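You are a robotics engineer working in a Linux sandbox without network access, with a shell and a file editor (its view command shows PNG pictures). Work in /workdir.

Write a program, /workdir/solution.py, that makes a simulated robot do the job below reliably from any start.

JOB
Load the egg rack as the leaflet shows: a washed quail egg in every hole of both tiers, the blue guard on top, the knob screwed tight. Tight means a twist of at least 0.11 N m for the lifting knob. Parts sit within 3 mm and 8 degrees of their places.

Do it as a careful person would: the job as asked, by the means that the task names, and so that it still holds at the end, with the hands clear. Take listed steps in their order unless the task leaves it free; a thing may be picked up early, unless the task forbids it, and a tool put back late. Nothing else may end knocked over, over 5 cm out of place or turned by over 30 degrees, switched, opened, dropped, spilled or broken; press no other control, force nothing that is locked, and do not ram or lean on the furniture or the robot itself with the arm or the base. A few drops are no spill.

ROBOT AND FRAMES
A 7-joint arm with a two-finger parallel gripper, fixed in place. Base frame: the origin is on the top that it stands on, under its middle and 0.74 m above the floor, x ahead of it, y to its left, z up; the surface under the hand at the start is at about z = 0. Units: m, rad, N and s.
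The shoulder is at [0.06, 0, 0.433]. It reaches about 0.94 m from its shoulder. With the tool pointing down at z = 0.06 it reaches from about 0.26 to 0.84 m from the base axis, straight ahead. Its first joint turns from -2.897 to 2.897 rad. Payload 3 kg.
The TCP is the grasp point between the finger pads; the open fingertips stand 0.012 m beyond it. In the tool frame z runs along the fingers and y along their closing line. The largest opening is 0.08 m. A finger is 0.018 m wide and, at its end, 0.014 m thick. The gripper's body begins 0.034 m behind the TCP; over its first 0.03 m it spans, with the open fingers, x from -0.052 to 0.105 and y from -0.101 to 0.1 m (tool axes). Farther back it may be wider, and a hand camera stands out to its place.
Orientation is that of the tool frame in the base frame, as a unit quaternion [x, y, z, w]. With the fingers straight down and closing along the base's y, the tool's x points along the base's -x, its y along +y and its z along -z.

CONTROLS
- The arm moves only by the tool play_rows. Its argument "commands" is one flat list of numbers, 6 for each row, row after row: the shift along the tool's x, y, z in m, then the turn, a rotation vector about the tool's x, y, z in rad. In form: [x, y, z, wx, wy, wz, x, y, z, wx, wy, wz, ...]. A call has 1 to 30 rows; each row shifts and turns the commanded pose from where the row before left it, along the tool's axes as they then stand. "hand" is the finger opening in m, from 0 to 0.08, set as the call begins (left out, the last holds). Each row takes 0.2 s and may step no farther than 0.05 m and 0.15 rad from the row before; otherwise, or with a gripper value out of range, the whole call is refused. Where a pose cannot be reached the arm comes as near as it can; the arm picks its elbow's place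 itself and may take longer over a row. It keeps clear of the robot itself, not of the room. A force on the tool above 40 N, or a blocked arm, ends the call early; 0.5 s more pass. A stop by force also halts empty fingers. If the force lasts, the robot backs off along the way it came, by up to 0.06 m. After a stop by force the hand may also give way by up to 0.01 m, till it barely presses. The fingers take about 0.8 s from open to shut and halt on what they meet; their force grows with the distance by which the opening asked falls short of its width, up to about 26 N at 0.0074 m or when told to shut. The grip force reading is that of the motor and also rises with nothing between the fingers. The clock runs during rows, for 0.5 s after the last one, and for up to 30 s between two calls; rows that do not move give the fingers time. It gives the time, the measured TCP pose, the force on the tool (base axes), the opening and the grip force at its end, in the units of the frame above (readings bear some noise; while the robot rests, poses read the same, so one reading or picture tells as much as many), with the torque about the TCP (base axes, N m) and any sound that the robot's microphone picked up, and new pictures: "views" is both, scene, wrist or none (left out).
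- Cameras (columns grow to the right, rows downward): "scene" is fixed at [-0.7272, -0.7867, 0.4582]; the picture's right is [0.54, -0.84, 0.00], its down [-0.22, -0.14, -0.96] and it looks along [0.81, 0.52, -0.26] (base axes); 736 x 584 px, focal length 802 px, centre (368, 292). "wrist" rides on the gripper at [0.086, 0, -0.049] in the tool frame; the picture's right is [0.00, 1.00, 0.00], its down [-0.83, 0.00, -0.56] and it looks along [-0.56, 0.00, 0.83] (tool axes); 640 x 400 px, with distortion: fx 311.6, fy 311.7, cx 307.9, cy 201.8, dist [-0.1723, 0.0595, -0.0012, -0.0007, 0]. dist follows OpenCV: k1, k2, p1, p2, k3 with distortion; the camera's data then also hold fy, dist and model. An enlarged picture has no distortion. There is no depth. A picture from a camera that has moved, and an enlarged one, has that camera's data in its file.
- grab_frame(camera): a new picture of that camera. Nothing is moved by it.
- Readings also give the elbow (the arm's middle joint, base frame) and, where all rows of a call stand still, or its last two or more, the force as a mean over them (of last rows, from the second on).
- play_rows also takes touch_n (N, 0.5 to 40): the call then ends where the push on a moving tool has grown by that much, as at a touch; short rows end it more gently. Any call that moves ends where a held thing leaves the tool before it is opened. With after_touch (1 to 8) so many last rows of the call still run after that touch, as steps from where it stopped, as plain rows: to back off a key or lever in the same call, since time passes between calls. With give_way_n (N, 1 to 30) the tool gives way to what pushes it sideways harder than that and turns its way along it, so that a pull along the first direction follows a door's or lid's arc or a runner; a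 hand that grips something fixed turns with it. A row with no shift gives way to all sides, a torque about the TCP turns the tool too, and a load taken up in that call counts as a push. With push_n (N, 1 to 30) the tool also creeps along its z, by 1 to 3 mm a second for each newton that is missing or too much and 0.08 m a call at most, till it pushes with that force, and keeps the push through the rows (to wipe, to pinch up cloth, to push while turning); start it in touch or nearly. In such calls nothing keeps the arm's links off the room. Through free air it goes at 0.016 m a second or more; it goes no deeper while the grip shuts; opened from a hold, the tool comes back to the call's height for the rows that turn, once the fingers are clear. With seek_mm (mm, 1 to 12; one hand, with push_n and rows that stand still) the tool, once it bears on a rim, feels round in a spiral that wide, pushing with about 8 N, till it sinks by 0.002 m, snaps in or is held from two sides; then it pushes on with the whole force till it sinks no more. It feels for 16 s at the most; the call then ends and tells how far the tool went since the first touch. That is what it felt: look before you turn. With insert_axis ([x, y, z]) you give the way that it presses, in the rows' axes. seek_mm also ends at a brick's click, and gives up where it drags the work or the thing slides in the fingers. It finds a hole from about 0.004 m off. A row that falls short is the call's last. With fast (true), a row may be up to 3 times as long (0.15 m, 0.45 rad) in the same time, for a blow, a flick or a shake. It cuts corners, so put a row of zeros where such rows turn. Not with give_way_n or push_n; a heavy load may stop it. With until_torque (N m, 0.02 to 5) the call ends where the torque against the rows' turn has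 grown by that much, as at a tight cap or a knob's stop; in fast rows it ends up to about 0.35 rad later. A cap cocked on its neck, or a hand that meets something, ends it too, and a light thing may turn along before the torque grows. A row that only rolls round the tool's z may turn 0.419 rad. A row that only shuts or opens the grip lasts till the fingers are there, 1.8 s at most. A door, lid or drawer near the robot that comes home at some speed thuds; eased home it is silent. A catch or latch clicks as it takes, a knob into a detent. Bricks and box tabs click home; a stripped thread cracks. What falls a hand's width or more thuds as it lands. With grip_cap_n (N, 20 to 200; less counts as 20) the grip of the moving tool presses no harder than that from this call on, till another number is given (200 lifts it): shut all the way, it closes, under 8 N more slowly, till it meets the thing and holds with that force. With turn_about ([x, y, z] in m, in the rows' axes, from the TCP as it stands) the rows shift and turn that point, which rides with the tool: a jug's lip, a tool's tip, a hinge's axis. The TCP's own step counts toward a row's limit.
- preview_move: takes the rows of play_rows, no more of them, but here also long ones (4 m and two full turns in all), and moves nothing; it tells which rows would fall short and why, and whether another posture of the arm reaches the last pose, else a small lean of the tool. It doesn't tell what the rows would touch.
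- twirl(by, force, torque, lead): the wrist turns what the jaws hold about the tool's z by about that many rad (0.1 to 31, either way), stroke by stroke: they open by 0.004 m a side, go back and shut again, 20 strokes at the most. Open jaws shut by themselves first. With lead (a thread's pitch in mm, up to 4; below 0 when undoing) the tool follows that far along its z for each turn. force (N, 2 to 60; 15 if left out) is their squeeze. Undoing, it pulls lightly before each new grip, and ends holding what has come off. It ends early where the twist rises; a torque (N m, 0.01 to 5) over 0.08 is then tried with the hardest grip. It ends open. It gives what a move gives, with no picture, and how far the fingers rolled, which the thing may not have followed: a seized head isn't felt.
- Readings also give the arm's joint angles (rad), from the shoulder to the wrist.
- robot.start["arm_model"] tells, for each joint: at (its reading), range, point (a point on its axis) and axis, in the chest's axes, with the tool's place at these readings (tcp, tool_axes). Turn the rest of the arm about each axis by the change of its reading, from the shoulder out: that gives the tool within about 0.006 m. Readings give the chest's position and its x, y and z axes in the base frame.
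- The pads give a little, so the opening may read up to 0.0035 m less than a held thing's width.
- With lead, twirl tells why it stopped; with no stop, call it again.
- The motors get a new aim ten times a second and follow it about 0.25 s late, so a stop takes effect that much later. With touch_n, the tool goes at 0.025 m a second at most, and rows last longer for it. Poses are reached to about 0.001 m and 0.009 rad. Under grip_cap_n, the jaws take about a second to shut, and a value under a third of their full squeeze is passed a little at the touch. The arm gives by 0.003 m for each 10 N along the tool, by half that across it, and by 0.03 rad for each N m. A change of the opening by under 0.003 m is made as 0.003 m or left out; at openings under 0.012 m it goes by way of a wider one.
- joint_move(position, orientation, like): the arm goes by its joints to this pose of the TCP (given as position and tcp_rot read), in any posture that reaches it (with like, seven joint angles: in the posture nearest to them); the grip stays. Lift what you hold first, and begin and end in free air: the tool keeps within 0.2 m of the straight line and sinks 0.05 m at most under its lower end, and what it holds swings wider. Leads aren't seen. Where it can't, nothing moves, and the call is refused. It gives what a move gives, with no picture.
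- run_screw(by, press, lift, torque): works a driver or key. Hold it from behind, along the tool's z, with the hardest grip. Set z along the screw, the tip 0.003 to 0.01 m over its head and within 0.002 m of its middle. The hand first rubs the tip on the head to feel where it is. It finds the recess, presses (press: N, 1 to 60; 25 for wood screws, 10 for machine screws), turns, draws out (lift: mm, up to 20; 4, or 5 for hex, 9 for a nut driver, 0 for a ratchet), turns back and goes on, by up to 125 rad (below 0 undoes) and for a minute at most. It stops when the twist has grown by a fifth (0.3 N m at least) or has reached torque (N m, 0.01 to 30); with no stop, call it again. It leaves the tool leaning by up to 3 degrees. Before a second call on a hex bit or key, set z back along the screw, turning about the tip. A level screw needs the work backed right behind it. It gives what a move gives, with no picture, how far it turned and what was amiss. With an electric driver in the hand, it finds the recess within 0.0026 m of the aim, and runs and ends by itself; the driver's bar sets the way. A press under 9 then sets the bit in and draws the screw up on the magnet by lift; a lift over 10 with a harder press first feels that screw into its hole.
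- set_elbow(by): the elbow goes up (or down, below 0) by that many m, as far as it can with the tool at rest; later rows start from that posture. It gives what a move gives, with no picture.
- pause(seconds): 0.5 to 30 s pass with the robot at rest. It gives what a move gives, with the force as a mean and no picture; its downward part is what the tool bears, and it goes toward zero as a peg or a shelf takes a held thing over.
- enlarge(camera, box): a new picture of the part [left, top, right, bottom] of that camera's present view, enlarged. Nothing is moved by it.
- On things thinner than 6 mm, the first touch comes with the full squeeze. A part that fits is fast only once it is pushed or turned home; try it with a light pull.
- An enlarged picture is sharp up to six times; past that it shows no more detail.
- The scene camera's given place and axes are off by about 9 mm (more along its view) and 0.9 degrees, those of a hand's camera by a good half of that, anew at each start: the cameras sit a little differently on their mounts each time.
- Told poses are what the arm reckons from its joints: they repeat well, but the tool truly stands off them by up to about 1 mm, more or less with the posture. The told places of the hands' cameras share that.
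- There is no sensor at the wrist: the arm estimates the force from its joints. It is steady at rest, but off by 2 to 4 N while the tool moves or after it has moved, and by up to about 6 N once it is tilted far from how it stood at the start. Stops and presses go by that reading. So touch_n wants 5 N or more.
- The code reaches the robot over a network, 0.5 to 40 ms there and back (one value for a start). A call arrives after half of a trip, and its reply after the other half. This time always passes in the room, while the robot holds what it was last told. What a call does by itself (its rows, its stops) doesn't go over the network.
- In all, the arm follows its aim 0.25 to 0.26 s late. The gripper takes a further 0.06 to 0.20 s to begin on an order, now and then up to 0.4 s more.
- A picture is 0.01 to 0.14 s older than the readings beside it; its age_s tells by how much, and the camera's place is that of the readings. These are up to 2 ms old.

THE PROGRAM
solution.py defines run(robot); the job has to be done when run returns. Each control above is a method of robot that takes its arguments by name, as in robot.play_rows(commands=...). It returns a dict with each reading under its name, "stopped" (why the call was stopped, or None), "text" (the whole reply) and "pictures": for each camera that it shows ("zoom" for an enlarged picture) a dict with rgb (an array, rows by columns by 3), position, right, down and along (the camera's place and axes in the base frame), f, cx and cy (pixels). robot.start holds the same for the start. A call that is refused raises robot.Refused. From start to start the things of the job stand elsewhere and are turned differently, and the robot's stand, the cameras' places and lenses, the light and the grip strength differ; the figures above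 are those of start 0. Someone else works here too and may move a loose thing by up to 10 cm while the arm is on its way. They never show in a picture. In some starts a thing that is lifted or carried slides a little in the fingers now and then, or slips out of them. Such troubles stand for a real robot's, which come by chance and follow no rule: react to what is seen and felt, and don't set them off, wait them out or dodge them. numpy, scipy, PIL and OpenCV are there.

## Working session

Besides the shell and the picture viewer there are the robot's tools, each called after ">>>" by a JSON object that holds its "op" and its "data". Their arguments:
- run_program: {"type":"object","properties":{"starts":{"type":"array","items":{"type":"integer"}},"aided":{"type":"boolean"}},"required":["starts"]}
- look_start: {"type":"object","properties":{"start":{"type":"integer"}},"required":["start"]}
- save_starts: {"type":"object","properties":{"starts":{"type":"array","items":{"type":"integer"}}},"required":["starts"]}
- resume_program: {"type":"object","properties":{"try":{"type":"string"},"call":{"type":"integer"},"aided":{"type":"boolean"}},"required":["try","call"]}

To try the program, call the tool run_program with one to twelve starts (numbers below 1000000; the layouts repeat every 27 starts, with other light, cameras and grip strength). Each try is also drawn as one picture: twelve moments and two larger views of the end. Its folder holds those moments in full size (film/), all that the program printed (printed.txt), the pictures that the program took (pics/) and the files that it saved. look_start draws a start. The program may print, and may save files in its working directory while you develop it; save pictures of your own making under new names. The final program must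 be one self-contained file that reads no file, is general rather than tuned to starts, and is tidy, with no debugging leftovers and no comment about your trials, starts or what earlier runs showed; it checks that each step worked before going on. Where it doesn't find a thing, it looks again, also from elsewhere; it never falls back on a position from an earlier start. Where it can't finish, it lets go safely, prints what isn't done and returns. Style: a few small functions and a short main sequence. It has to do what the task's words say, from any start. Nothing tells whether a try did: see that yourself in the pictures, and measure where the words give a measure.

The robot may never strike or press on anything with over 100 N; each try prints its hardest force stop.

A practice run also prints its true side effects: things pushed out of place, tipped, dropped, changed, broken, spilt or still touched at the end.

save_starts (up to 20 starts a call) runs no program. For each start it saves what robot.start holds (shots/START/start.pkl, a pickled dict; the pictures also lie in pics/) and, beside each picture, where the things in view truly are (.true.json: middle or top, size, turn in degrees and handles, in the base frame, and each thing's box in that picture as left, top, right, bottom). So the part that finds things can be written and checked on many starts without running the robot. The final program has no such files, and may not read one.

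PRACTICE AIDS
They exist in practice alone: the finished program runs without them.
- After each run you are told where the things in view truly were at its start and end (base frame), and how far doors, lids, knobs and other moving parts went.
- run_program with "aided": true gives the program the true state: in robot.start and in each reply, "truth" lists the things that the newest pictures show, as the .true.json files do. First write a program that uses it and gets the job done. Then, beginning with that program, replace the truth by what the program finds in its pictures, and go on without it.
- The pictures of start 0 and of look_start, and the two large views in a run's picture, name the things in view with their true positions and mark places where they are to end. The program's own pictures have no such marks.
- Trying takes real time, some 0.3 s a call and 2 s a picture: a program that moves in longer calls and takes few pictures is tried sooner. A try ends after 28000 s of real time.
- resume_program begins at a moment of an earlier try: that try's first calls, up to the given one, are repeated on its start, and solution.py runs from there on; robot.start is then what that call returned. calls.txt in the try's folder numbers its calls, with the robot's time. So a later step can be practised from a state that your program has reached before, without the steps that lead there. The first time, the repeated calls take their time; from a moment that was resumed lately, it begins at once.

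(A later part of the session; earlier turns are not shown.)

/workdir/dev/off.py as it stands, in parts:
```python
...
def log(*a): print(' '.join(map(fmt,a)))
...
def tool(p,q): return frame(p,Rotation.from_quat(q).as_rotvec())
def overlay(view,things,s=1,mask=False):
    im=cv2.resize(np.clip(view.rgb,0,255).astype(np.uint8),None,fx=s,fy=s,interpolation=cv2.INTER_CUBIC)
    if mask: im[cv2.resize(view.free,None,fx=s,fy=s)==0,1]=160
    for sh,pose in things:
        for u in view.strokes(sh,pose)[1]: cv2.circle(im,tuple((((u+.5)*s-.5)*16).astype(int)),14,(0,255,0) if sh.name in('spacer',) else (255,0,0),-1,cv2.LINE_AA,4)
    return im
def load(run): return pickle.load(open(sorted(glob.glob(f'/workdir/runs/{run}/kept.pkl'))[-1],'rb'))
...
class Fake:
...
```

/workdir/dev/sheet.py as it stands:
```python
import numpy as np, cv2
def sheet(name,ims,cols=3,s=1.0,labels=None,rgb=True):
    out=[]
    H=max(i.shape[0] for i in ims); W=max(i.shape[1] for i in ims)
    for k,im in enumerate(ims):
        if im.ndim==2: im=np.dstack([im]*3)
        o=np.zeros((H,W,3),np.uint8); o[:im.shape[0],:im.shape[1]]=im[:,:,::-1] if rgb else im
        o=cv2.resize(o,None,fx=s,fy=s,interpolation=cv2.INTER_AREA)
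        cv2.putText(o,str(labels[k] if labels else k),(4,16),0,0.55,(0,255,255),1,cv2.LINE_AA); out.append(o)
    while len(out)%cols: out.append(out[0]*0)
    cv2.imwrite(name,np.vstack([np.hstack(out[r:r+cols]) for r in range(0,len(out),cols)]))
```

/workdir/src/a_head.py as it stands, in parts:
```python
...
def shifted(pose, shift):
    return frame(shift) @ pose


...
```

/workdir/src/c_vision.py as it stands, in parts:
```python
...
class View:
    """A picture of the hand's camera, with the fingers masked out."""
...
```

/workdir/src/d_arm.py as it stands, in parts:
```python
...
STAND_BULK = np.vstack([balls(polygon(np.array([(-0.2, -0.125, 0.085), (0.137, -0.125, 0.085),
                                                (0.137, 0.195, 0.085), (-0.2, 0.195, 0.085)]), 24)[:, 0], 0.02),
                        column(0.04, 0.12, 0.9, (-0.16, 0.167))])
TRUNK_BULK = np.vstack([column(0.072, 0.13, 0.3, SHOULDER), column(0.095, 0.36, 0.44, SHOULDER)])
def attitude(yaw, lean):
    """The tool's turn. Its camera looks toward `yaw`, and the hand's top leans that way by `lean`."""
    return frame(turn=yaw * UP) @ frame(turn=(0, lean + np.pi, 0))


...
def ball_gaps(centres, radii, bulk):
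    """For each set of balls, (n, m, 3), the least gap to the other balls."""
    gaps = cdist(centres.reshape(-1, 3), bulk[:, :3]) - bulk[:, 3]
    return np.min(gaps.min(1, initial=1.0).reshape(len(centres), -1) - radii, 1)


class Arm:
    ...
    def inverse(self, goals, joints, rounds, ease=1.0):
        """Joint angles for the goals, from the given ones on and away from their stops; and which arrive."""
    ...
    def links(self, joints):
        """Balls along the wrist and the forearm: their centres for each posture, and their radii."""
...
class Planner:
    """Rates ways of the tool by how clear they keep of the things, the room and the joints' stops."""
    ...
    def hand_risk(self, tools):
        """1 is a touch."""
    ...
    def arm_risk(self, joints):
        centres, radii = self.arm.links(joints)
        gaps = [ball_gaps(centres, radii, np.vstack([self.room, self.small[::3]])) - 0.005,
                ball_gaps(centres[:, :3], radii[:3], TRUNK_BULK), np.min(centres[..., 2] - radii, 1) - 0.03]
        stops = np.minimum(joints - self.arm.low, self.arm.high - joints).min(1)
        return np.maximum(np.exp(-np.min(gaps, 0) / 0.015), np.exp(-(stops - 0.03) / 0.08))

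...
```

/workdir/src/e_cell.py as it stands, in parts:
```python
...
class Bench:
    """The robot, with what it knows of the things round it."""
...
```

```bash
cd /workdir && cat src/e_cell.py src/f_job.py src/z_debug.py
```

```text
# ---------------------------------------------------------------- knowing where things are

WORK_MIDDLE, WORK_SPAN = np.array([0.38, 0.05]), 0.62
YAWS = np.arange(24) * 15 * DEG
IN_HAND = (0.004, 0.004, 0.004, 0.05, 0.05, 0.1)


class Bench:
    """The robot, with what it knows of the things round it."""

    def __init__(self, robot):
        self.robot, self.arm = robot, Arm(robot)
        self.mount_error = np.eye(4)
        self.lens = View(robot.start["pictures"]["wrist"], self.arm.pose, self.arm.opening, self.mount_error)
        self.mount = inv(self.arm.pose) @ self.lens.told
        self.wanted = [GUARD, TIER, TIER, SPACER, KNOB] + [EGG] * 12
        self.loose, self.scenery = [], []
        self.rack, self.mounted = None, []      # the poses of mounted parts are in the rack's frame
        self.held = None                        # and that of a held part in the tool's

    def planner(self, opening=None, without=None):
        things = [thing for thing in [self.rack, *self.loose, *self.scenery] if thing and thing is not without]
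        return Planner(self.arm, things, opening or self.arm.opening, self.held and self.held.bulk())

    def travel(self, posture):
        for joints in self.planner().route(posture):
            self.check(self.arm.swing(joints))

    def check(self, stopped):
        if stopped:
            raise Trouble("the arm was stopped: " + stopped)

    def picture(self, thing=None, margin=0.0, masked=True):
        """A view from where the hand is: the whole one, or enlarged round a thing."""
        self.arm.note(self.robot.pause(seconds=0.5))
        if thing is None:
            picture = self.robot.grab_frame(camera="wrist")["pictures"]["wrist"]
        else:
            camera = self.arm.pose @ self.mount @ self.mount_error
            points = apply(thing.pose, thing.shape.outline(apply(inv(thing.pose), camera[:3, 3]))[:, 0])
            pixels = self.lens.pixels(points[:, None] + polar(margin, YAWS[::3]), camera).reshape(-1, 2)
            size = np.array(self.lens.free.shape[::-1])
            low, high = np.clip(pixels.min(0) - 6, 0, size - size // 6), np.clip(pixels.max(0) + 6, 0, size)
            box = np.r_[low, np.maximum(high, low + size // 6)].astype(int).tolist()
            picture = self.robot.enlarge(camera="wrist", box=box)["pictures"]["zoom"]
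        view = View(picture, self.arm.pose, self.arm.opening, self.mount_error)
        if self.held and masked:
            bulk = self.held.bulk()
            view.hide(apply(self.arm.pose, bulk[:, None, :3] + (bulk[:, 3, None, None] + 0.002)
                            * np.vstack([np.eye(3), -np.eye(3)])).reshape(-1, 3))
        keep(view, picture, self) #DBG
        return view

    def face(self, point, distances, turns, rays=((0, 0, 1),)):
        """Go where the camera has the point on one of its rays, with the tool turned in one of these ways."""
        spots = [apply(self.mount, distance * np.array(ray) / np.linalg.norm(ray))
                 for distance in distances for ray in rays]
        costs, postures = self.planner().rate([[shifted(turn, point - apply(turn, spot))]
                                               for spot in spots for turn in turns])
        costs += 0.1 * np.repeat(np.arange(len(spots)), len(turns))
        if np.isfinite(costs.min()):
            self.travel(postures[costs.argmin()])
        return np.isfinite(costs.min())

    def views_round(self, thing, height, distances, leans, bearings):
        """Enlarged views of a thing from several sides."""
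        point = apply(thing.pose, height * UP)
        outward = np.arctan2(*(point[:2] - SHOULDER)[::-1])
        for bearing in bearings:
            turns = [attitude(outward + (bearing + off) * DEG, lean * DEG) for off in (-20, 0, 20) for lean in leans]
            if self.face(point, distances, turns):
                yield self.picture(thing, 0.012)

    def survey(self):
        """Look over the whole top from above, and find everything anew."""
        views = []
        for azimuth in np.array([80, 40, 0, -40, -80]) * DEG * (1 if self.arm.pose[1, 3] > 0 else -1):
            goal = shifted(attitude(azimuth, 22 * DEG), polar(0.4, azimuth, 0.5) + np.r_[SHOULDER, 0])
            self.travel(self.arm.inverse(goal[None], np.array([[azimuth, 0, 0, 2.2, 0, 1.2, 0]]), 20)[0][0])
            views.append(self.picture())
        self.recognise(views)
        return views

    def recognise(self, views):
        def find(shape, middle=WORK_MIDDLE, span=WORK_SPAN, cell=0.002, count=1, **options):
            poses = search(shape, views, middle, span, cell, count, **options)
            if len(poses) < count:
                raise Trouble("can't find the " + shape.name)
            return [Thing(shape, pose) for pose in poses]

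        def taken():
            return [(thing.pose[:2, 3], 0.07 if thing.shape.period else 0.02) for thing in found]

        wanted = [shape for shape in self.wanted]
        if self.held:
            wanted.remove(self.held.shape)
        found = find(self.rack.shape, self.rack.pose[:2, 3], 0.15, yaws=[yaw_of(self.rack.pose)]) if self.mounted else []
        for shape in (GUARD, TIER):
            found += find(shape, count=wanted.count(shape), taken=taken()) if shape in wanted else []
        if not self.mounted:
            found = find(rack_shape([]), taken=taken(), yaws=[yaw_of(self.rack.pose) if self.rack else 0]) + found
        if not self.scenery:
            tiers = np.mean([thing.pose[:2, 3] for thing in found if thing.shape is TIER], 0)
            tray, = find(TRAY, tiers, 0.16, 0.004, yaws=np.arange(0, np.pi, 2 * DEG))
            if apply(inv(tray.pose), np.r_[tiers, 0])[0] > 0:
                tray.pose = tray.pose @ frame(turn=np.pi * UP)
            leaflet, = find(LEAFLET, found[0].pose[:2, 3], 0.4, 0.005,
                            yaws=yaw_of(tray.pose) + np.arange(-24, 25, 2) * DEG)
            self.scenery = [tray, leaflet]
            self.refit_scenery(views)
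        for shape in (SPACER, KNOB):
            found += find(shape, self.scenery[0].pose[:2, 3], 0.25, taken=taken()) if shape in wanted else []
        if EGG in wanted:
            found += find(EGG, found[0].pose[:2, 3], 0.45, count=wanted.count(EGG), taken=taken())
        self.rack, self.loose = found[0], found[1:]

    def refit_scenery(self, views):
        for thing in self.scenery:
            thing.pose, match = fit(thing.shape, thing.pose, views, windows=(0.02, 0.012, 0.008, 0.005))
            log('scenery', thing.shape.name, thing.pose, match) #DBG

    def calibrate(self, views):
        """Work out how the camera sits on its mount, from views of one tier."""
        tier = min((thing for thing in self.loose if thing.shape is TIER),
                   key=lambda thing: abs(np.linalg.norm(thing.pose[:2, 3] - SHOULDER) - 0.42))
        close = list(self.views_round(tier, 0.003, (0.19, 0.24, 0.3), (0, 15, 30, 45), (-90, -30, 30, 90, 170)))
        self.mount_error = mount_error_from(tier, close)
        for view in views:
            view.camera = view.told @ self.mount_error
        self.recognise(views)
        self.refit_scenery(views)

    def measure_post(self):
        """Find the rack's place and the turn of its hexagon, from several sides."""
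        rack = self.rack
        views = list(self.views_round(rack, 0.1, (0.17, 0.22), (-10, 0, 10), (-70, 0, 70)))
        poses = search(rack.shape, views, rack.pose[:3, 3], 0.02, 0.001, yaws=[0])
        if len(views) < 2 or not poses:
            raise Trouble("can't make out the rack's post")
        pose = fit(rack.shape, poses[0], views)[0]
        pose = scan(rack.shape, [pose @ frame(turn=yaw * UP) for yaw in np.arange(60) * DEG], views, 0.0001)
        rack.pose, match = fit(rack.shape, pose, views, windows=(0.0007, 0.0005, 0.0003, 0.0003))
        log('post', rack.pose, match) #DBG
        mark(views, rack) #DBG
        if match < 0.4:
            raise Trouble("can't make out the rack's post")

    def sight(self, thing):
        """Measure a thing that stands in front of the camera. Tells if it is about where it was thought."""
        view = self.picture(thing, 0.025)
        yaws = [yaw_of(thing.pose)] if thing is self.rack else None
        for pose in search(thing.shape, [view], thing.pose[:3, 3], 0.014, 0.001, yaws=yaws):
            pose = upright(pose[:2, 3], pose[2, 3], yaw_of(thing.pose)
                           + wrapped(yaw_of(pose) - yaw_of(thing.pose), thing.shape.period or 1e-9))
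            pose, match = fit(thing.shape, scan(thing.shape, round_about(pose, 0.006), [view], 0.0005), [view])
            log('sight', thing.shape.name, pose, 'match', match, 'moved', apart(pose, thing.pose) * 1000) #DBG
            mark([view], Thing(thing.shape, pose)) #DBG
            if match > 0.45:
                thing.pose = pose
                return True
        return False

    def measure_held(self):
        """See how the part lies in the fingers."""
        shape, tool = self.held.shape, self.arm.pose
        view = self.picture(Thing(shape, tool @ self.held.pose), 0.008, masked=False)
        tool = view.tool
        pose = scan(shape, round_about(tool @ self.held.pose, 0.006, tool[:3, ::2].T), [view], 0.0004)
        pose, match = fit(shape, pose, [view], IN_HAND)
        change = inv(tool) @ pose @ inv(self.held.pose) #DBG
        log('held', shape.name, 'shift', ((inv(tool) @ pose)[:3, 3] - self.held.pose[:3, 3]) * 1000, 'turn', Rotation.from_matrix(change[:3, :3]).as_rotvec() / DEG, 'match', match, 'width', self.arm.opening * 1000) #DBG
        mark([view], Thing(shape, pose)) #DBG
        if match < 0.35:
            raise Trouble("can't make out the " + shape.name + " in the hand")
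        self.held.pose = inv(tool) @ pose


# ---------------------------------------------------------------- handling

def grasp_at(shape, pose, yaw, lean):
    """The tool's pose for gripping an upright part."""
    turn = attitude(yaw, lean)
    pads = pose[:3, 3] + UP * (shape.tips + 0.009 * (np.cos(lean) + abs(np.sin(lean))))
    return shifted(turn, pads - apply(turn, PAD))


def backed(tool, distance):
    return tool @ frame((0, 0, -distance))


def picking_way(shape, pose, grasp):
    """In along the fingers, up, and out from under the arm's plate."""
    away = np.r_[pose[:2, 3] - np.clip(pose[:2, 3], *STAND), 0]
    gap = np.linalg.norm(away) + 1e-9
    out = away / gap * max(0, np.linalg.norm(shape.bulk[:, :2], axis=1).max() + 0.03 - gap)
    return [backed(grasp, 0.08), backed(grasp, 0.02), grasp,
            shifted(grasp, 0.04 * UP), shifted(grasp, 0.04 * UP + out), shifted(grasp, 0.08 * UP + out)]


def placing_way(shape, place, grip):
    """Down from over the post, and back along the fingers."""
    seat = place @ inv(grip)
    rise = (0.135 if shape is EGG else STUD_TOP + 0.012) - place[2, 3]
    return [shifted(seat, rise * UP), shifted(seat, rise / 2 * UP), seat, backed(seat, 0.03), backed(seat, 0.07)]


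def places_for(shape, rack, slot, grip):
    """The poses in which a part may go into a slot of the rack."""
    turns = np.arange(6) * SIXTH if shape.period else YAWS
    return [rack.pose @ frame(slot, turn * UP) for turn in turns]


def choose_grasp(bench, shape, slot, leans):
    """The part, and the way to take it, that is clearest both where it lies and at the rack."""
    best = (np.inf,)
    for lean in np.array(leans) * DEG:
        for part in (thing for thing in bench.loose if thing.shape is shape):
            if shape.period or part is next(thing for thing in bench.loose if thing.shape is shape):
                place = bench.rack.pose @ frame(slot)
                grips = [inv(grasp_at(shape, place, yaw + yaw_of(place) - yaw_of(part.pose), lean)) @ place
                         for yaw in YAWS]
                placing = bench.planner(shape.width + 0.005).rate([placing_way(shape, place, g) for g in grips])[0]
                placing = np.tile(placing.reshape(6, 4).min(0), 6) if shape.period else np.full(24, placing.min())
            if placing.min() + 0.3 * abs(lean) >= best[0]:
                continue
            ways = [picking_way(shape, part.pose, grasp_at(shape, part.pose, yaw, lean)) for yaw in YAWS]
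            costs, postures = bench.planner(shape.width + 0.012, without=part).rate(ways)
            costs += placing + 0.3 * abs(lean)
            k = costs.argmin()
            if costs[k] < best[0]:
                best = (costs[k], part, YAWS[k], lean, postures[k], placing[k])
    log('grasp', shape.name, *([best[0], best[5], best[1].pose, 'yaw', best[2] / DEG, 'lean', best[3] / DEG, best[4]] if len(best) > 1 else ['none'])) #DBG
    if len(best) == 1:
        raise Trouble("there is no clear way to take the " + shape.name)
    return best[1:5]


def pick(bench, shape, slot, leans):
    arm = bench.arm
    part, yaw, lean, posture = choose_grasp(bench, shape, slot, leans)
    bench.travel(posture)
    if not bench.sight(part):
        raise Trouble("the " + shape.name + " is not where it was")
    way = picking_way(shape, part.pose, grasp_at(shape, part.pose, yaw, lean))
    if not arm.reaches(way):
        raise Trouble("the " + shape.name + " is out of reach")
    arm.grip(shape.width + 0.012)
    bench.check(arm.move(backed(way[2], 0.05), way[1], step=0.02))
    bench.check(arm.move(way[2], step=0.005))
    log('  at grasp', (arm.pose[:3, 3] - way[2][:3, 3]) * 1000, arm.force) #DBG
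    grip = inv(arm.pose) @ part.pose
    arm.grip(0.0, grip_cap_n=20 if shape is EGG else 200)
    log('  gripped', arm.opening * 1000, arm.force) #DBG
    if abs(arm.opening - shape.width + 0.001) > 0.003:
        raise Trouble("the fingers missed the " + shape.name)
    bench.loose.remove(part)
    bench.held = Thing(shape, grip)
    bench.check(arm.move(*way[3:], step=0.015))


def bring(bench, slot):
    """Carry the held part over its slot, and measure it and the rack there. Gives its place."""
    arm, shape = bench.arm, bench.held.shape
    places = places_for(shape, bench.rack, slot, bench.held.pose)
    ways = [placing_way(shape, place, bench.held.pose) for place in places]
    costs, postures = bench.planner(shape.width + 0.005).rate(ways)
    k = costs.argmin()
    log('place', costs[k], ways[k][2], postures[k]) #DBG
    if not np.isfinite(costs[k]):
        raise Trouble("there is no clear way to put the " + shape.name + " on")
    place = inv(bench.rack.pose) @ places[k]
    if shape is not EGG or slot[2] > SPACER_SEAT:
        turn = shifted(ways[k][0], -ways[k][0][:3, 3])
        rays = [(0, -0.45, 1), (0.6, -0.4, 1), (-0.6, -0.4, 1)] if shape.period else [(0, -0.1, 1), (0, -0.35, 1)]
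        bench.face(apply(bench.rack.pose, 0.12 * UP), (0.17, 0.22), [turn], rays)
    else:
        bench.travel(postures[k])
    if not bench.sight(bench.rack):
        raise Trouble("the rack is not where it was")
    if abs(arm.joints - postures[k]).max() > 0.2 or shape is not EGG:
        bench.travel(postures[k])
    bench.measure_held()
    return bench.rack.pose @ place


def let_go(bench, place):
    arm, shape = bench.arm, bench.held.shape
    arm.grip(shape.width + (0.005 if shape is EGG else 0.012))
    log('  released', arm.opening * 1000, arm.force) #DBG
    bench.held = None
    bench.wanted.remove(shape)
    bench.mounted.append(Thing(shape, inv(bench.rack.pose) @ place))
    bench.rack.shape = rack_shape(bench.mounted)
    bench.check(arm.move(backed(arm.pose, 0.015), step=0.005) or arm.move(backed(arm.pose, 0.07)))


def lower(bench, place):
    """Set the held part down in its place, by touch."""
    arm, shape = bench.arm, bench.held.shape
    above, _, seat, *_ = placing_way(shape, place, bench.held.pose)
    bench.check(arm.move(above, step=0.01))
    if shape is EGG:
        bench.check(arm.move(shifted(seat, 0.008 * UP), step=0.015))
    stopped = arm.move(shifted(seat, -0.001 * UP), step=0.004, touch_n=8)
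    log('  lowered', (arm.pose[:3, 3] - seat[:3, 3]) * 1000, arm.force, stopped) #DBG
    if arm.pose[2, 3] > seat[2, 3] + 0.003:
        raise Trouble("the " + shape.name + " does not go down")


def put_on(bench, shape, slot, leans):
    pick(bench, shape, slot, leans)
    place = bring(bench, slot)
    lower(bench, place)
    let_go(bench, place)


def fill_tier(bench, level):
    outward = np.arctan2(*(bench.rack.pose[:2, 3] - SHOULDER)[::-1])
    last = round((outward - yaw_of(bench.rack.pose)) / SIXTH)
    for hole in range(last + 1, last + 7):
        put_on(bench, EGG, polar(HOLE_CIRCLE, hole * SIXTH, level + EGG_IN_TIER), (0, 15, 30, 45))


def screw_knob(bench):
    arm = bench.arm
    pick(bench, KNOB, KNOB_SEAT * UP, (0,))
    place = bring(bench, KNOB_SEAT * UP)
    above, _, seat, *_ = placing_way(KNOB, place, bench.held.pose)
    bench.check(arm.move(above, step=0.01))
    stopped = arm.move(shifted(seat, 0.005 * UP), step=0.002, touch_n=5)
    log('  knob down', (arm.pose[:3, 3] - seat[:3, 3]) * 1000, arm.force, stopped) #DBG
    for _ in range(4):
        reply = arm.note(bench.robot.twirl(by=31, torque=0.16, lead=1.0))
        log('  twirl', (arm.pose[:3, 3] - seat[:3, 3]) * 1000, reply['text']) #DBG
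        if reply['stopped']:
            break
    arm.grip(0.06)
    arm.move(backed(arm.pose, 0.08))


def run(robot):
    bench = Bench(robot)
    bench.arm.move(shifted(bench.arm.pose, (0.42 - bench.arm.pose[2, 3]) * UP))
    bench.calibrate(bench.survey())
    bench.measure_post()
    put_on(bench, TIER, LOWER_SEAT * UP, (45,))
    fill_tier(bench, LOWER_SEAT)
    put_on(bench, SPACER, SPACER_SEAT * UP, (45,))
    put_on(bench, TIER, UPPER_SEAT * UP, (0, 45))
    fill_tier(bench, UPPER_SEAT)
    put_on(bench, GUARD, GUARD_SEAT * UP, (0,))
    screw_knob(bench)


import pickle, time, traceback
KEPT, STATE, T0 = [], {}, time.time()
def fmt(x):
    if isinstance(x, np.ndarray) and x.shape == (4, 4):
        return '(%.1f %.1f %.1f y%.1f t%.1f)' % (*x[:3, 3] * 1000, yaw_of(x) / DEG, tilt_of(x) / DEG)
    if isinstance(x, np.ndarray): return '[' + ' '.join('%.2f' % v for v in x.ravel()) + ']'
    return '%.2f' % x if isinstance(x, float) else str(x)
LINES = []
def log(*a):
    LINES.append('%3d ' % STATE.get('calls', 0) + ' '.join(map(fmt, a)))
def keep(view, picture, bench):
    view.index = len(KEPT)
    KEPT.append(dict(picture=dict(picture, rgb=cv2.imencode('.png', picture['rgb'])[1]), tool=view.tool, opening=bench.arm.opening, err=bench.mount_error,
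                     free=cv2.imencode('.png', view.free)[1], marks=[], call=STATE.get('calls', 0), mounted=[(t.shape.name, t.pose) for t in bench.mounted],
                     held=bench.held and (bench.held.shape.name, bench.held.pose.copy()), truth=STATE.get('truth')))
    STATE['bench'] = bench
def mark(views, thing):
    for v in views: KEPT[v.index]['marks'].append((thing.shape.name, thing.pose.copy()))
    LINES[-1] += ' pic ' + ','.join(str(v.index) for v in views)
class Spy:
    def __init__(s, robot): s.r, s.start, s.Refused = robot, robot.start, robot.Refused
    def __getattr__(s, name):
        def call(**k):
            STATE['calls'] = STATE.get('calls', 0) + 1
            try: reply = getattr(s.r, name)(**k)
            except s.r.Refused as e:
                log('REFUSED', name, str(e)); raise
            if reply.get('truth'): STATE['truth'] = reply['truth']
            extra = [l for l in reply['text'].split('\n') if l.split(':')[0] not in ('time', 'position', 'tcp_rot', 'wrist_force', 'ft_torque', 'grip_width', 'gripper_force', 'joint angles', 'elbow', 'chest position', 'chest axes', "joints allow a turn about the tool's z of", 'taken', 'every row is in reach') and name not in ('enlarge', 'pause') and not l.startswith('truth')]
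            if reply['stopped'] or extra: log('NOTE', name, reply['stopped'], extra)
            if name == 'joint_move' and abs(np.array(reply['joint angles']) - k['like']).max() > 0.25: log('POSTURE', np.array(k['like']), np.array(reply['joint angles']))
            STATE['time'] = reply.get('time', STATE.get('time'))
            return reply
        return call
real_run = run
def run(robot):
    try: real_run(Spy(robot))
    except Exception:
        log(traceback.format_exc()); print(traceback.format_exc()[-400:])
    b = STATE.get('bench')
    open('log.txt', 'w').write('\n'.join(LINES) + '\n')
    pickle.dump(dict(kept=KEPT, start={k: v for k, v in robot.start.items()}), open('kept.pkl', 'wb'))
    print('mounted', b and len(b.mounted), 'real %.0f s, cpu %.0f s' % (time.time() - T0, time.process_time()))
```

```bash
cd /workdir && cat dev/off.py dev/pics.py /tmp/t2.py build.sh; cat shots/3/pics/000_scene.true.json | head -60; ls runs runs/006_start3
```

```text
import sys,pickle,time,json,glob; sys.path.insert(0,'/workdir/dev')
from sheet import sheet
for f in sorted(glob.glob('/workdir/src/[a-z]_*.py')): exec(compile(open(f).read(),f,'exec'))
np.set_printoptions(precision=2,suppress=True,linewidth=160)
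def log(*a): print(' '.join(map(fmt,a)))
def mark(*a): pass
SH={s.name:s for s in (TIER,GUARD,SPACER,KNOB,EGG,TRAY,LEAFLET)}
def tool(p,q): return frame(p,Rotation.from_quat(q).as_rotvec())
def overlay(view,things,s=1,mask=False):
    im=cv2.resize(np.clip(view.rgb,0,255).astype(np.uint8),None,fx=s,fy=s,interpolation=cv2.INTER_CUBIC)
    if mask: im[cv2.resize(view.free,None,fx=s,fy=s)==0,1]=160
    for sh,pose in things:
        for u in view.strokes(sh,pose)[1]: cv2.circle(im,tuple((((u+.5)*s-.5)*16).astype(int)),14,(0,255,0) if sh.name in('spacer',) else (255,0,0),-1,cv2.LINE_AA,4)
    return im
def load(run): return pickle.load(open(sorted(glob.glob(f'/workdir/runs/{run}/kept.pkl'))[-1],'rb'))
def view_of(k,err=None):
    v=View(dict(k['picture'],rgb=cv2.imdecode(k['picture']['rgb'],-1)),k['tool'],k['opening'],k['err'] if err is None else err)
    v.free=cv2.imdecode(k['free'],-1); return v
def shape_of(k,name): return rack_shape([Thing(SH[n],p) for n,p in k['mounted']]) if name=='rack' else SH[name]
class Fake:
    def __init__(s,start): s.start=start
exec(open('/workdir/dev/off.py').read())
# pics.py run i,j,k [cols] [scale]
K=load(sys.argv[1])['kept']; idx=[int(i) for i in sys.argv[2].split(',')]
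sheet('/workdir/v/a.png',[overlay(view_of(K[i]),[(shape_of(K[i],n),p) for n,p in K[i]['marks']]) for i in idx],int(sys.argv[3]) if len(sys.argv)>3 else 3,float(sys.argv[4]) if len(sys.argv)>4 else 1,idx)
exec(open('/workdir/dev/off.py').read())
for s in (3,20):
    D=pickle.load(open(f'runs/006_start{s}/log.pkl','rb')); b=Bench(Fake(D['start']))
    V=[View(l['pic'],tool(l['r']['position'],l['r']['tcp_rot']),0.08,np.eye(4)) for l in D['log']]
    t=time.time(); b.recognise(V); print('t',time.time()-t)
    for sh,slot,leans in ((TIER,LOWER_SEAT*UP,(45,)),(EGG,polar(0.046,0,0.02),(0,15,30,45)),(SPACER,SPACER_SEAT*UP,(45,)),(TIER,UPPER_SEAT*UP,(0,45)),(GUARD,GUARD_SEAT*UP,(0,)),(KNOB,KNOB_SEAT*UP,(0,))):
        t=time.time()
        try: choose_grasp(b,sh,slot,leans)
        except Trouble as e: print(e)
        print('   t %.1f'%(time.time()-t))
#!/bin/bash
# build.sh [final]
cd /workdir
if [ "$1" = final ]; then cat src/[a-f]_*.py | grep -v '#DBG$' > solution.py; else cat src/[a-f]_*.py src/z_debug.py > solution.py; fi
python3 -c "import ast;ast.parse(open('solution.py').read())"; wc -l solution.py
{"time_s": 0.0, "things": [{"name": "egg rack foot", "centre": [0.463, 0.278, 0.067], "size": [0.14, 0.14, 0.134], "yaw": -88.0, "tilt": 0, "foot_top_z": [0.0, 0.134], "box": [324, 226, 400, 303]}, {"name": "egg tier", "centre": [0.641, 0.237, 0.027], "size": [0.131, 0.133, 0.033], "yaw": 2.0, "tilt": 0, "foot_top_z": [0.01, 0.043], "box": [362, 318, 441, 390]}, {"name": "washed quail egg", "centre": [0.165, 0.215, 0.03], "size": [0.027, 0.027, 0.034], "yaw": 0.0, "tilt": 0, "foot_top_z": [0.013, 0.047], "box": [246, 167, 259, 182]}, {"name": "washed quail egg", "centre": [0.217, 0.215, 0.03], "size": [0.027, 0.027, 0.034], "yaw": 90.0, "tilt": 0, "foot_top_z": [0.013, 0.047],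 "box": [258, 183, 272, 199]}, {"name": "washed quail egg", "centre": [0.268, 0.216, 0.03], "size": [0.027, 0.027, 0.034], "yaw": -180.0, "tilt": 0, "foot_top_z": [0.013, 0.047], "box": [271, 200, 286, 216]}, {"name": "washed quail egg", "centre": [0.321, 0.216, 0.03], "size": [0.027, 0.027, 0.034], "yaw": -90.0, "tilt": 0, "foot_top_z": [0.013, 0.047], "box": [285, 218, 300, 234]}, {"name": "washed quail egg", "centre": [0.165, 0.267, 0.03], "size": [0.027, 0.027, 0.034], "yaw": 0.0, "tilt": 0, "foot_top_z": [0.013, 0.047], "box": [268, 156, 282, 171]}, {"name": "washed quail egg", "centre": [0.216, 0.267, 0.03], "size": [0.027, 0.027, 0.034], "yaw": 90.0, "tilt": 0, "foot_top_z": [0.013, 0.047], "box": [281, 172, 295, 187]}, {"name": "egg tier", "centre": [0.801, 0.243, 0.027], "size": [0.131, 0.133, 0.033], "yaw": 2.0, "tilt": 0, "foot_top_z": [0.01, 0.043], "box": [422, 387, 508, 471]}, {"name": "washed quail egg", "centre": [0.268, 0.268, 0.03], "size": [0.027, 0.027, 0.034], "yaw": 180.0, "tilt": 0, "foot_top_z": [0.013, 0.047], "box": [295, 189, 309, 204]}, {"name": "washed quail egg", "centre": [0.32, 0.268, 0.03], "size": [0.027, 0.027, 0.034], "yaw": -90.0, "tilt": 0, "foot_top_z": [0.013, 0.047], "box": [309, 206, 323, 221]}, {"name": "washed quail egg", "centre": [0.164, 0.319, 0.03], "size": [0.027, 0.027, 0.034], "yaw": 0.0, "tilt": 0, "foot_top_z": [0.013, 0.047], "box": [291, 146, 304, 161]}, {"name": "washed quail egg", "centre": [0.216, 0.319, 0.03], "size": [0.027, 0.027, 0.034], "yaw": 90.0, "tilt": 0, "foot_top_z": [0.013, 0.047], "box": [304, 161, 317, 176]}, {"name": "washed quail egg", "centre": [0.268, 0.32, 0.03], "size": [0.027, 0.027, 0.034], "yaw": 180.0, "tilt": 0, "foot_top_z": [0.013, 0.047], "box": [318, 177, 331, 192]}, {"name": "washed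 quail egg", "centre": [0.32, 0.32, 0.03], "size": [0.027, 0.027, 0.034], "yaw": -90.0, "tilt": 0, "foot_top_z": [0.013, 0.047], "box": [332, 194, 346, 209]}, {"name": "orange spacer", "centre": [0.733, 0.377, 0.018], "size": [0.023, 0.022, 0.016], "yaw": 102.0, "tilt": 0, "foot_top_z": [0.01, 0.026], "box": [494, 341, 510, 357]}]}runs:
003_start0
004_start14
005_start14
006_start20
006_start3

runs/006_start3:
calls.txt
film
film.png
log.pkl
pics
printed.txt
solution.py
```

View /workdir/start0/pics/000_scene.png

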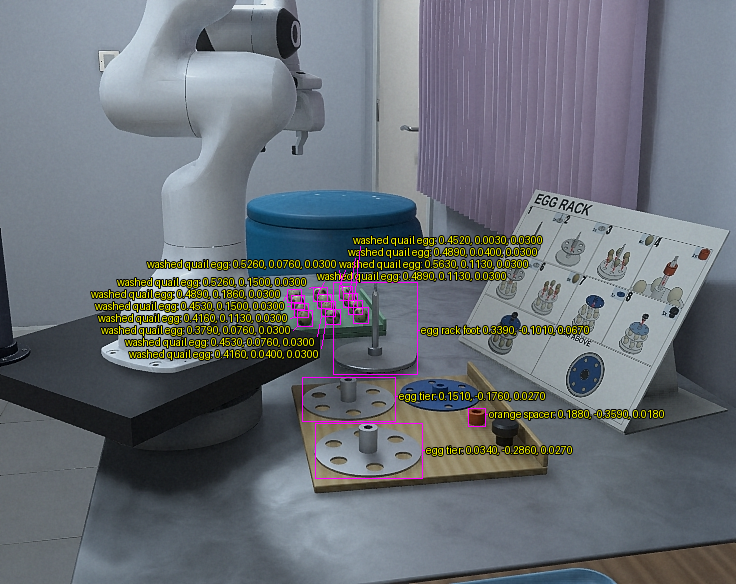

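```bash
cd /workdir && cat dev/sheet.py; cat > /tmp/t3.py <<'E'
exec(open('/workdir/dev/off.py').read())
ims=[]
for s in (3,20):
    D=pickle.load(open(f'runs/006_start{s}/log.pkl','rb'))
    V=[View(l['pic'],tool(l['r']['position'],l['r']['tcp_rot']),0.08,np.eye(4)) for l in D['log']]
    ims+=[overlay(v,[]) for v in V[:3]] if s==3 else [overlay(v,[]) for v in V[1:4]]
sheet('v/a.png',ims,3,0.8)
E
python3 /tmp/t3.py
```

```text
import numpy as np, cv2
def sheet(name,ims,cols=3,s=1.0,labels=None,rgb=True):
    out=[]
    H=max(i.shape[0] for i in ims); W=max(i.shape[1] for i in ims)
    for k,im in enumerate(ims):
        if im.ndim==2: im=np.dstack([im]*3)
        o=np.zeros((H,W,3),np.uint8); o[:im.shape[0],:im.shape[1]]=im[:,:,::-1] if rgb else im
        o=cv2.resize(o,None,fx=s,fy=s,interpolation=cv2.INTER_AREA)
        cv2.putText(o,str(labels[k] if labels else k),(4,16),0,0.55,(0,255,255),1,cv2.LINE_AA); out.append(o)
    while len(out)%cols: out.append(out[0]*0)
    cv2.imwrite(name,np.vstack([np.hstack(out[r:r+cols]) for r in range(0,len(out),cols)]))
```

View /workdir/v/a.png

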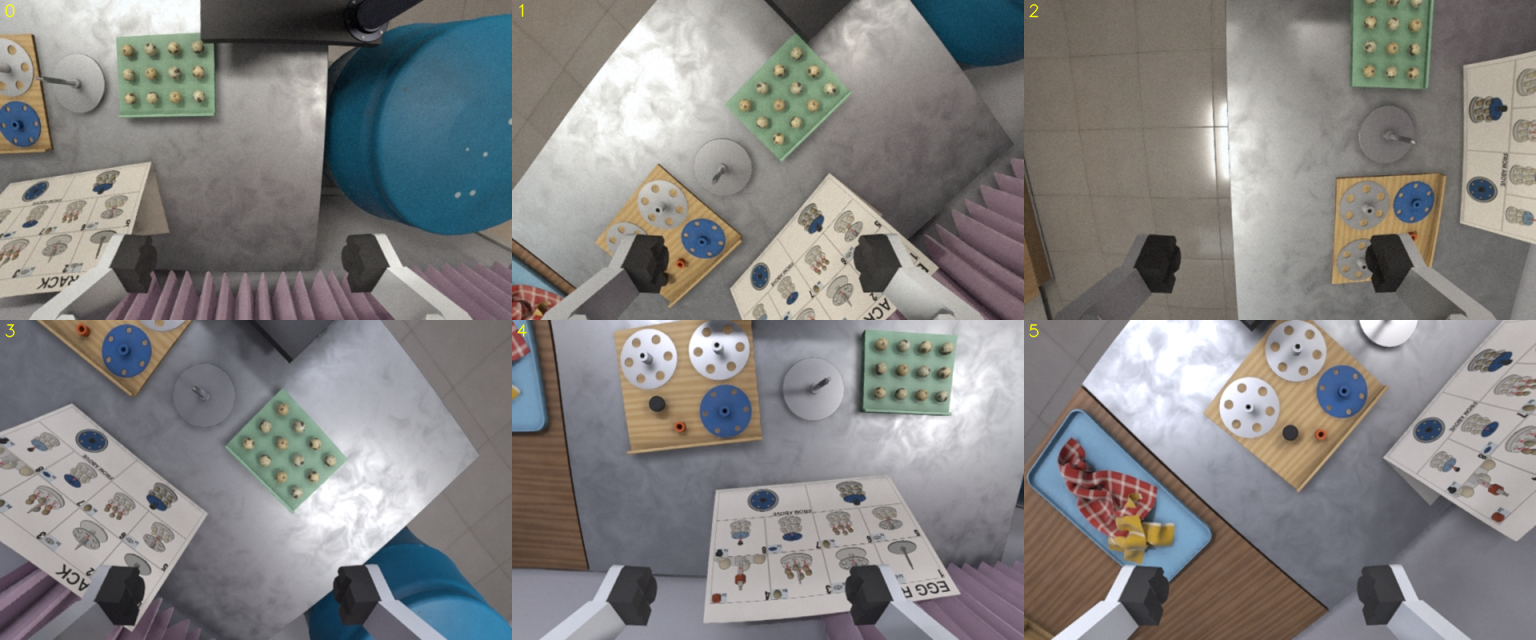

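```bash
cd /workdir && cat > /tmp/t4.py <<'E'
exec(open('/workdir/dev/off.py').read())
D=pickle.load(open(f'runs/006_start20/log.pkl','rb')); b=Bench(Fake(D['start']))
arm=b.arm
print(arm.low,arm.high)
T=json.load(open('shots/20/pics/000_scene.true.json'))['things']
print([t for t in T if 'foot' in t['name']])
T=json.load(open('shots/16/pics/000_scene.true.json'))['things']
print([t for t in T if 'foot' in t['name']])
foot=[t for t in json.load(open('shots/20/pics/000_scene.true.json'))['things'] if 'foot' in t['name']][0]['centre']
P=Planner(arm,[],0.04)
rng=np.random.default_rng(0)
for z in (0.07,0.12,0.145,0.18):
    N=600
    goals=np.array([shifted(attitude(y,0),(foot[0],foot[1],z)) for y in rng.uniform(-np.pi,np.pi,N)])
    q0=rng.uniform(arm.low,arm.high,(N,7))
    q,ok=arm.inverse(goals,q0,50)
    r=P.arm_risk(q); h=P.hand_risk(goals)
    idx=np.flatnonzero(ok); idx=idx[np.argsort(r[idx])]
    print('z',z,'ok',ok.sum(),'hand',h.min(),h.max())
    for k in idx[:5]:
        c,rad=arm.links(q[k:k+1])
        print('  ',q[k],'%.2f %.2f'%(r[k],h[k]),ball_gaps(c[:,:3],rad[:3],TRUNK_BULK)*1000,ball_gaps(c,rad,STAND_BULK)*1000)
E
python3 /tmp/t4.py
```

```text
[-2.86 -1.73 -2.86  0.1  -2.86 -0.58 -3.65] [2.86 1.73 2.86 3.04 2.86 3.12 2.08]
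[{'name': 'egg rack foot', 'centre': [0.312, 0.129, 0.067], 'size': [0.14, 0.14, 0.134], 'yaw': -99.0, 'tilt': 0, 'foot_top_z': [0.0, 0.134], 'box': [362, 221, 446, 315]}]
[{'name': 'egg rack foot', 'centre': [0.299, -0.135, 0.067], 'size': [0.14, 0.14, 0.134], 'yaw': -64.0, 'tilt': 0, 'foot_top_z': [0.0, 0.134], 'box': [329, 245, 416, 340]}]
z 0.07 ok 317 hand 0.00018949426401743553 0.019824823980088144
   [ 0.79  0.54 -0.03  2.61  2.05  0.02 -1.96] 0.01 0.01 [151.82] [114.94]
   [ 0.8   0.54 -0.04  2.61  2.04  0.03  0.09] 0.01 0.02 [151.34] [114.55]
   [ 0.88  0.54 -0.1   2.63  2.    0.06 -1.62] 0.01 0.01 [151.77] [114.93]
   [ 0.9   0.54 -0.12  2.63  1.99  0.07  0.54] 0.01 0.02 [151.3] [114.49]
   [ 0.04  0.54  0.13  2.64 -1.99  0.07 -2.16] 0.01 0.01 [100.01] [114.45]
z 0.12 ok 314 hand 3.702170686203659e-05 0.0018861006387716438
   [ 0.73  0.43 -0.47  2.62 -2.19 -0.24 -3.31] 0.02 0.00 [129.55] [141.24]
   [ 0.22  0.43  0.48  2.62  2.17 -0.23  1.74] 0.02 0.00 [152.] [141.02]
   [ 0.77  0.43 -0.52  2.64 -2.09 -0.24 -3.29] 0.02 0.00 [117.16] [141.21]
   [ 0.79  0.43 -0.56  2.66 -2.02 -0.25 -2.27] 0.02 0.00 [108.73] [140.99]
   [ 0.15  0.43  0.57  2.66  2.01 -0.25  1.09] 0.03 0.00 [151.81] [140.94]
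z 0.145 ok 323 hand 1.7587159452163407e-05 0.001464353474540773
   [ 0.87  0.38 -0.58  2.59 -2.4  -0.3  -3.3 ] 0.05 0.00 [150.55] [157.38]
   [ 0.89  0.39 -0.6   2.6  -2.36 -0.31 -3.27] 0.05 0.00 [150.53] [157.37]
   [ 0.89  0.39 -0.6   2.6  -2.36 -0.31 -3.27] 0.05 0.00 [150.53] [157.36]
   [ 0.04  0.39  0.62  2.6   2.33 -0.31  1.67] 0.05 0.00 [150.51] [157.15]
   [ 0.16  0.37  0.47  2.57  2.52 -0.29  1.81] 0.05 0.00 [150.61] [157.22]
z 0.18 ok 244 hand 2.5110297044112647e-05 0.0032850507784243
   [-0.04  0.29  0.64  2.56  2.66 -0.38  1.86] 0.13 0.00 [139.29] [182.15]
   [-0.19  0.32  0.83  2.59  2.5  -0.4   0.62] 0.16 0.00 [138.94] [181.97]
   [-0.19  0.33  0.83  2.59  2.49 -0.4   1.32] 0.17 0.00 [139.1] [182.03]
   [ 1.14  0.33 -0.83  2.59 -2.49 -0.4  -0.68] 0.17 0.00 [138.98] [181.98]
   [-0.2   0.33  0.84  2.59  2.49 -0.4   0.4 ] 0.17 0.00 [138.91] [181.97]
```

```bash
cd /workdir && cat > /tmp/t4.py <<'E'
exec(open('/workdir/dev/off.py').read())
D=pickle.load(open(f'runs/006_start20/log.pkl','rb')); b=Bench(Fake(D['start']))
arm=b.arm
P=Planner(arm,[],0.04)
R=[]
for s in range(27):
    f=[t for t in json.load(open(f'shots/{s}/pics/000_scene.true.json'))['things'] if 'foot' in t['name']]
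    if f: R.append((s,round(np.hypot(f[0]['centre'][0]-0.06,f[0]['centre'][1]),3)))
print(R)
for foot in ((0.312,0.129),(0.299,-0.135),(0.36,0)):
  az=np.arctan2(foot[1],foot[0]-0.06)
  for z in (0.07,0.12,0.145,0.18):
    goals=np.array([shifted(attitude(az,0),(foot[0],foot[1],z))]*5)
    q0=np.array([[az-e,0.4,e,2.3,w,0.7,0] for e,w in ((0,0),(1,0),(-1,0),(0,1.5),(0,-1.5))])
    q,ok=arm.inverse(goals,q0,30)
    r=P.arm_risk(q)
    print('z',z)
    for k in range(5):
        c,rad=arm.links(q[k:k+1])
        print('  ',ok[k],q[k],'%.2f'%(r[k]),ball_gaps(c[:,:3],rad[:3],TRUNK_BULK)*1000)
E
python3 /tmp/t4.py
```

```text
[(0, np.float64(0.297)), (1, np.float64(0.319)), (2, np.float64(0.297)), (3, np.float64(0.49)), (4, np.float64(0.299)), (5, np.float64(0.312)), (6, np.float64(0.334)), (7, np.float64(0.311)), (8, np.float64(0.31)), (9, np.float64(0.322)), (10, np.float64(0.35)), (11, np.float64(0.313)), (12, np.float64(0.395)), (13, np.float64(0.465)), (14, np.float64(0.329)), (15, np.float64(0.292)), (16, np.float64(0.274)), (17, np.float64(0.32)), (18, np.float64(0.398)), (19, np.float64(0.417)), (20, np.float64(0.283)), (21, np.float64(0.425)), (22, np.float64(0.301)), (23, np.float64(0.404)), (24, np.float64(0.326)), (25, np.float64(0.327)), (26, np.float64(0.353))]
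z 0.07
   True [ 0.47  0.51 -0.    2.92 -0.   -0.29  0.  ] 0.35 [57.25]
   True [ 0.57  0.52 -0.15  2.92 -0.25 -0.29  0.21] 0.32 [57.31]
   True [ 0.38  0.51  0.14  2.92  0.25 -0.29 -0.2 ] 0.32 [59.68]
   True [ 0.21  0.56  0.4   2.87  0.71 -0.32 -0.6 ] 0.18 [76.92]
   True [ 0.74  0.56 -0.4   2.87 -0.71 -0.32  0.6 ] 0.18 [38.07]
z 0.12
   True [ 0.48  0.25 -0.    3.01 -0.   -0.12  0.  ] 1.00 [43.14]
   True [ 0.52  0.26 -0.11  3.   -0.23 -0.12  0.17] 0.95 [44.87]
   True [ 0.43  0.26  0.1   3.    0.22 -0.12 -0.16] 0.95 [44.74]
   True [ 0.5   0.29  0.25  2.89  1.16 -0.08 -0.89] 0.23 [85.62]
   True [ 0.45  0.29 -0.25  2.89 -1.16 -0.08  0.9 ] 0.23 [24.48]
z 0.145
   False [ 0.47  0.12 -0.01  3.04 -0.01 -0.01  0.01] 1.45 [41.78]
   True [-0.05  0.15  0.26  2.97 -0.94  0.05  0.67] 0.60 [18.1]
   True [ 0.99  0.15 -0.26  2.97  0.93  0.05 -0.67] 0.61 [66.21]
   True [ 0.88  0.14 -0.17  2.98  0.84  0.03 -0.6 ] 0.72 [61.53]
   True [ 0.07  0.14  0.16  2.98 -0.84  0.03  0.6 ] 0.71 [19.06]
z 0.18
   False [ 0.47 -0.08 -0.    3.04 -0.    0.15  0.  ] 1.45 [56.27]
   False [-0.04 -0.09  0.63  3.04  0.34  0.16 -0.22] 1.45 [55.72]
   False [ 0.99 -0.09 -0.63  3.04 -0.35  0.16  0.23] 1.45 [49.54]
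   False [ 0.45 -0.08  0.02  3.04  0.01  0.15 -0.  ] 1.45 [56.28]
   False [ 0.49 -0.08 -0.03  3.04 -0.02  0.15  0.01] 1.45 [56.27]
z 0.07
   True [-0.51  0.51 -0.    2.94 -0.   -0.31  0.  ] 0.45 [49.36]
   True [-0.43  0.52 -0.12  2.94 -0.19 -0.32  0.16] 0.43 [50.8]
   True [-0.59  0.52  0.12  2.94  0.19 -0.32 -0.15] 0.43 [50.72]
   True [-0.8   0.56  0.41  2.9   0.67 -0.35 -0.57] 0.25 [67.14]
   True [-0.23  0.56 -0.41  2.9  -0.67 -0.35  0.57] 0.25 [31.09]
z 0.12
   True [-0.51  0.25 -0.    3.03 -0.   -0.14  0.  ] 1.34 [34.66]
   True [-0.46  0.25 -0.11  3.03 -0.21 -0.14  0.15] 1.28 [36.1]
   True [-0.57  0.25  0.11  3.03  0.2  -0.14 -0.14] 1.28 [35.95]
   True [-0.57  0.3   0.34  2.88  1.28 -0.1  -1.01] 0.22 [87.03]
   True [-0.46  0.3  -0.34  2.88 -1.29 -0.1   1.01] 0.24 [21.51]
z 0.145
   False [-0.51  0.11 -0.01  3.04 -0.01 -0.03  0.01] 1.45 [42.67]
   True [-1.04  0.15  0.24  2.98 -1.02  0.04  0.73] 0.70 [9.45]
   True [ 0.01  0.15 -0.24  2.98  1.01  0.04 -0.72] 0.71 [62.02]
   True [-0.09  0.14 -0.16  2.99  0.95  0.03 -0.68] 0.80 [58.46]
   True [-0.94  0.14  0.15  2.99 -0.95  0.03  0.68] 0.80 [9.47]
z 0.18
   False [-0.51 -0.11 -0.    3.04 -0.01  0.15  0.  ] 1.45 [58.11]
   False [-1.04 -0.12  0.68  3.04  0.45  0.16 -0.3 ] 1.45 [56.98]
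   False [ 0.01 -0.12 -0.68  3.04 -0.46  0.17  0.3 ] 1.45 [42.89]
   False [-0.55 -0.11  0.05  3.04  0.03  0.15 -0.02] 1.45 [58.1]
   False [-0.47 -0.11 -0.06  3.04 -0.04  0.15  0.03] 1.45 [58.09]
z 0.07
   True [ 0.    0.5  -0.    2.88 -0.   -0.24  0.  ] 0.21 [72.9]
   True [ 0.1   0.51 -0.17  2.87 -0.34 -0.25  0.28] 0.18 [67.13]
   True [-0.09  0.51  0.17  2.87  0.34 -0.25 -0.28] 0.18 [77.31]
   True [-0.22  0.55  0.38  2.81  0.82 -0.27 -0.69] 0.09 [97.96]
   True [ 0.23  0.55 -0.38  2.81 -0.82 -0.27  0.69] 0.09 [52.47]
z 0.12
   True [ 0.    0.26 -0.    2.96 -0.   -0.08  0.  ] 0.57 [59.82]
   True [ 0.01  0.27 -0.11  2.95 -0.36 -0.08  0.27] 0.49 [54.28]
   True [-0.01  0.27  0.1   2.95  0.36 -0.08 -0.26] 0.49 [64.04]
   True [ 0.1   0.29  0.13  2.88  0.93 -0.04 -0.71] 0.21 [87.45]
   True [-0.1   0.29 -0.13  2.88 -0.93 -0.04  0.71] 0.21 [37.62]
z 0.145
   True [ 0.    0.14 -0.    2.99 -0.01  0.01  0.01] 0.83 [57.44]
   True [-0.4   0.16  0.2   2.95 -0.7   0.05  0.5 ] 0.49 [38.76]
   True [ 0.4   0.16 -0.21  2.95  0.69  0.05 -0.5 ] 0.49 [71.9]
   True [ 0.34  0.15 -0.17  2.96  0.63  0.04 -0.45] 0.54 [69.37]
   True [-0.34  0.15  0.16  2.96 -0.63  0.04  0.45] 0.54 [40.77]
z 0.18
   True [ 0.   -0.05 -0.    3.02 -0.    0.16  0.  ] 1.22 [59.01]
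   True [-0.46 -0.05  0.5   3.02  0.14  0.17 -0.1 ] 1.19 [59.57]
   True [ 0.46 -0.05 -0.5   3.02 -0.15  0.17  0.1 ] 1.19 [59.65]
   True [ 0.02 -0.05 -0.02  3.02 -0.01  0.16  0.01] 1.22 [59.01]
   True [-0.02 -0.05  0.02  3.02  0.    0.16 -0.  ] 1.22 [59.01]
```

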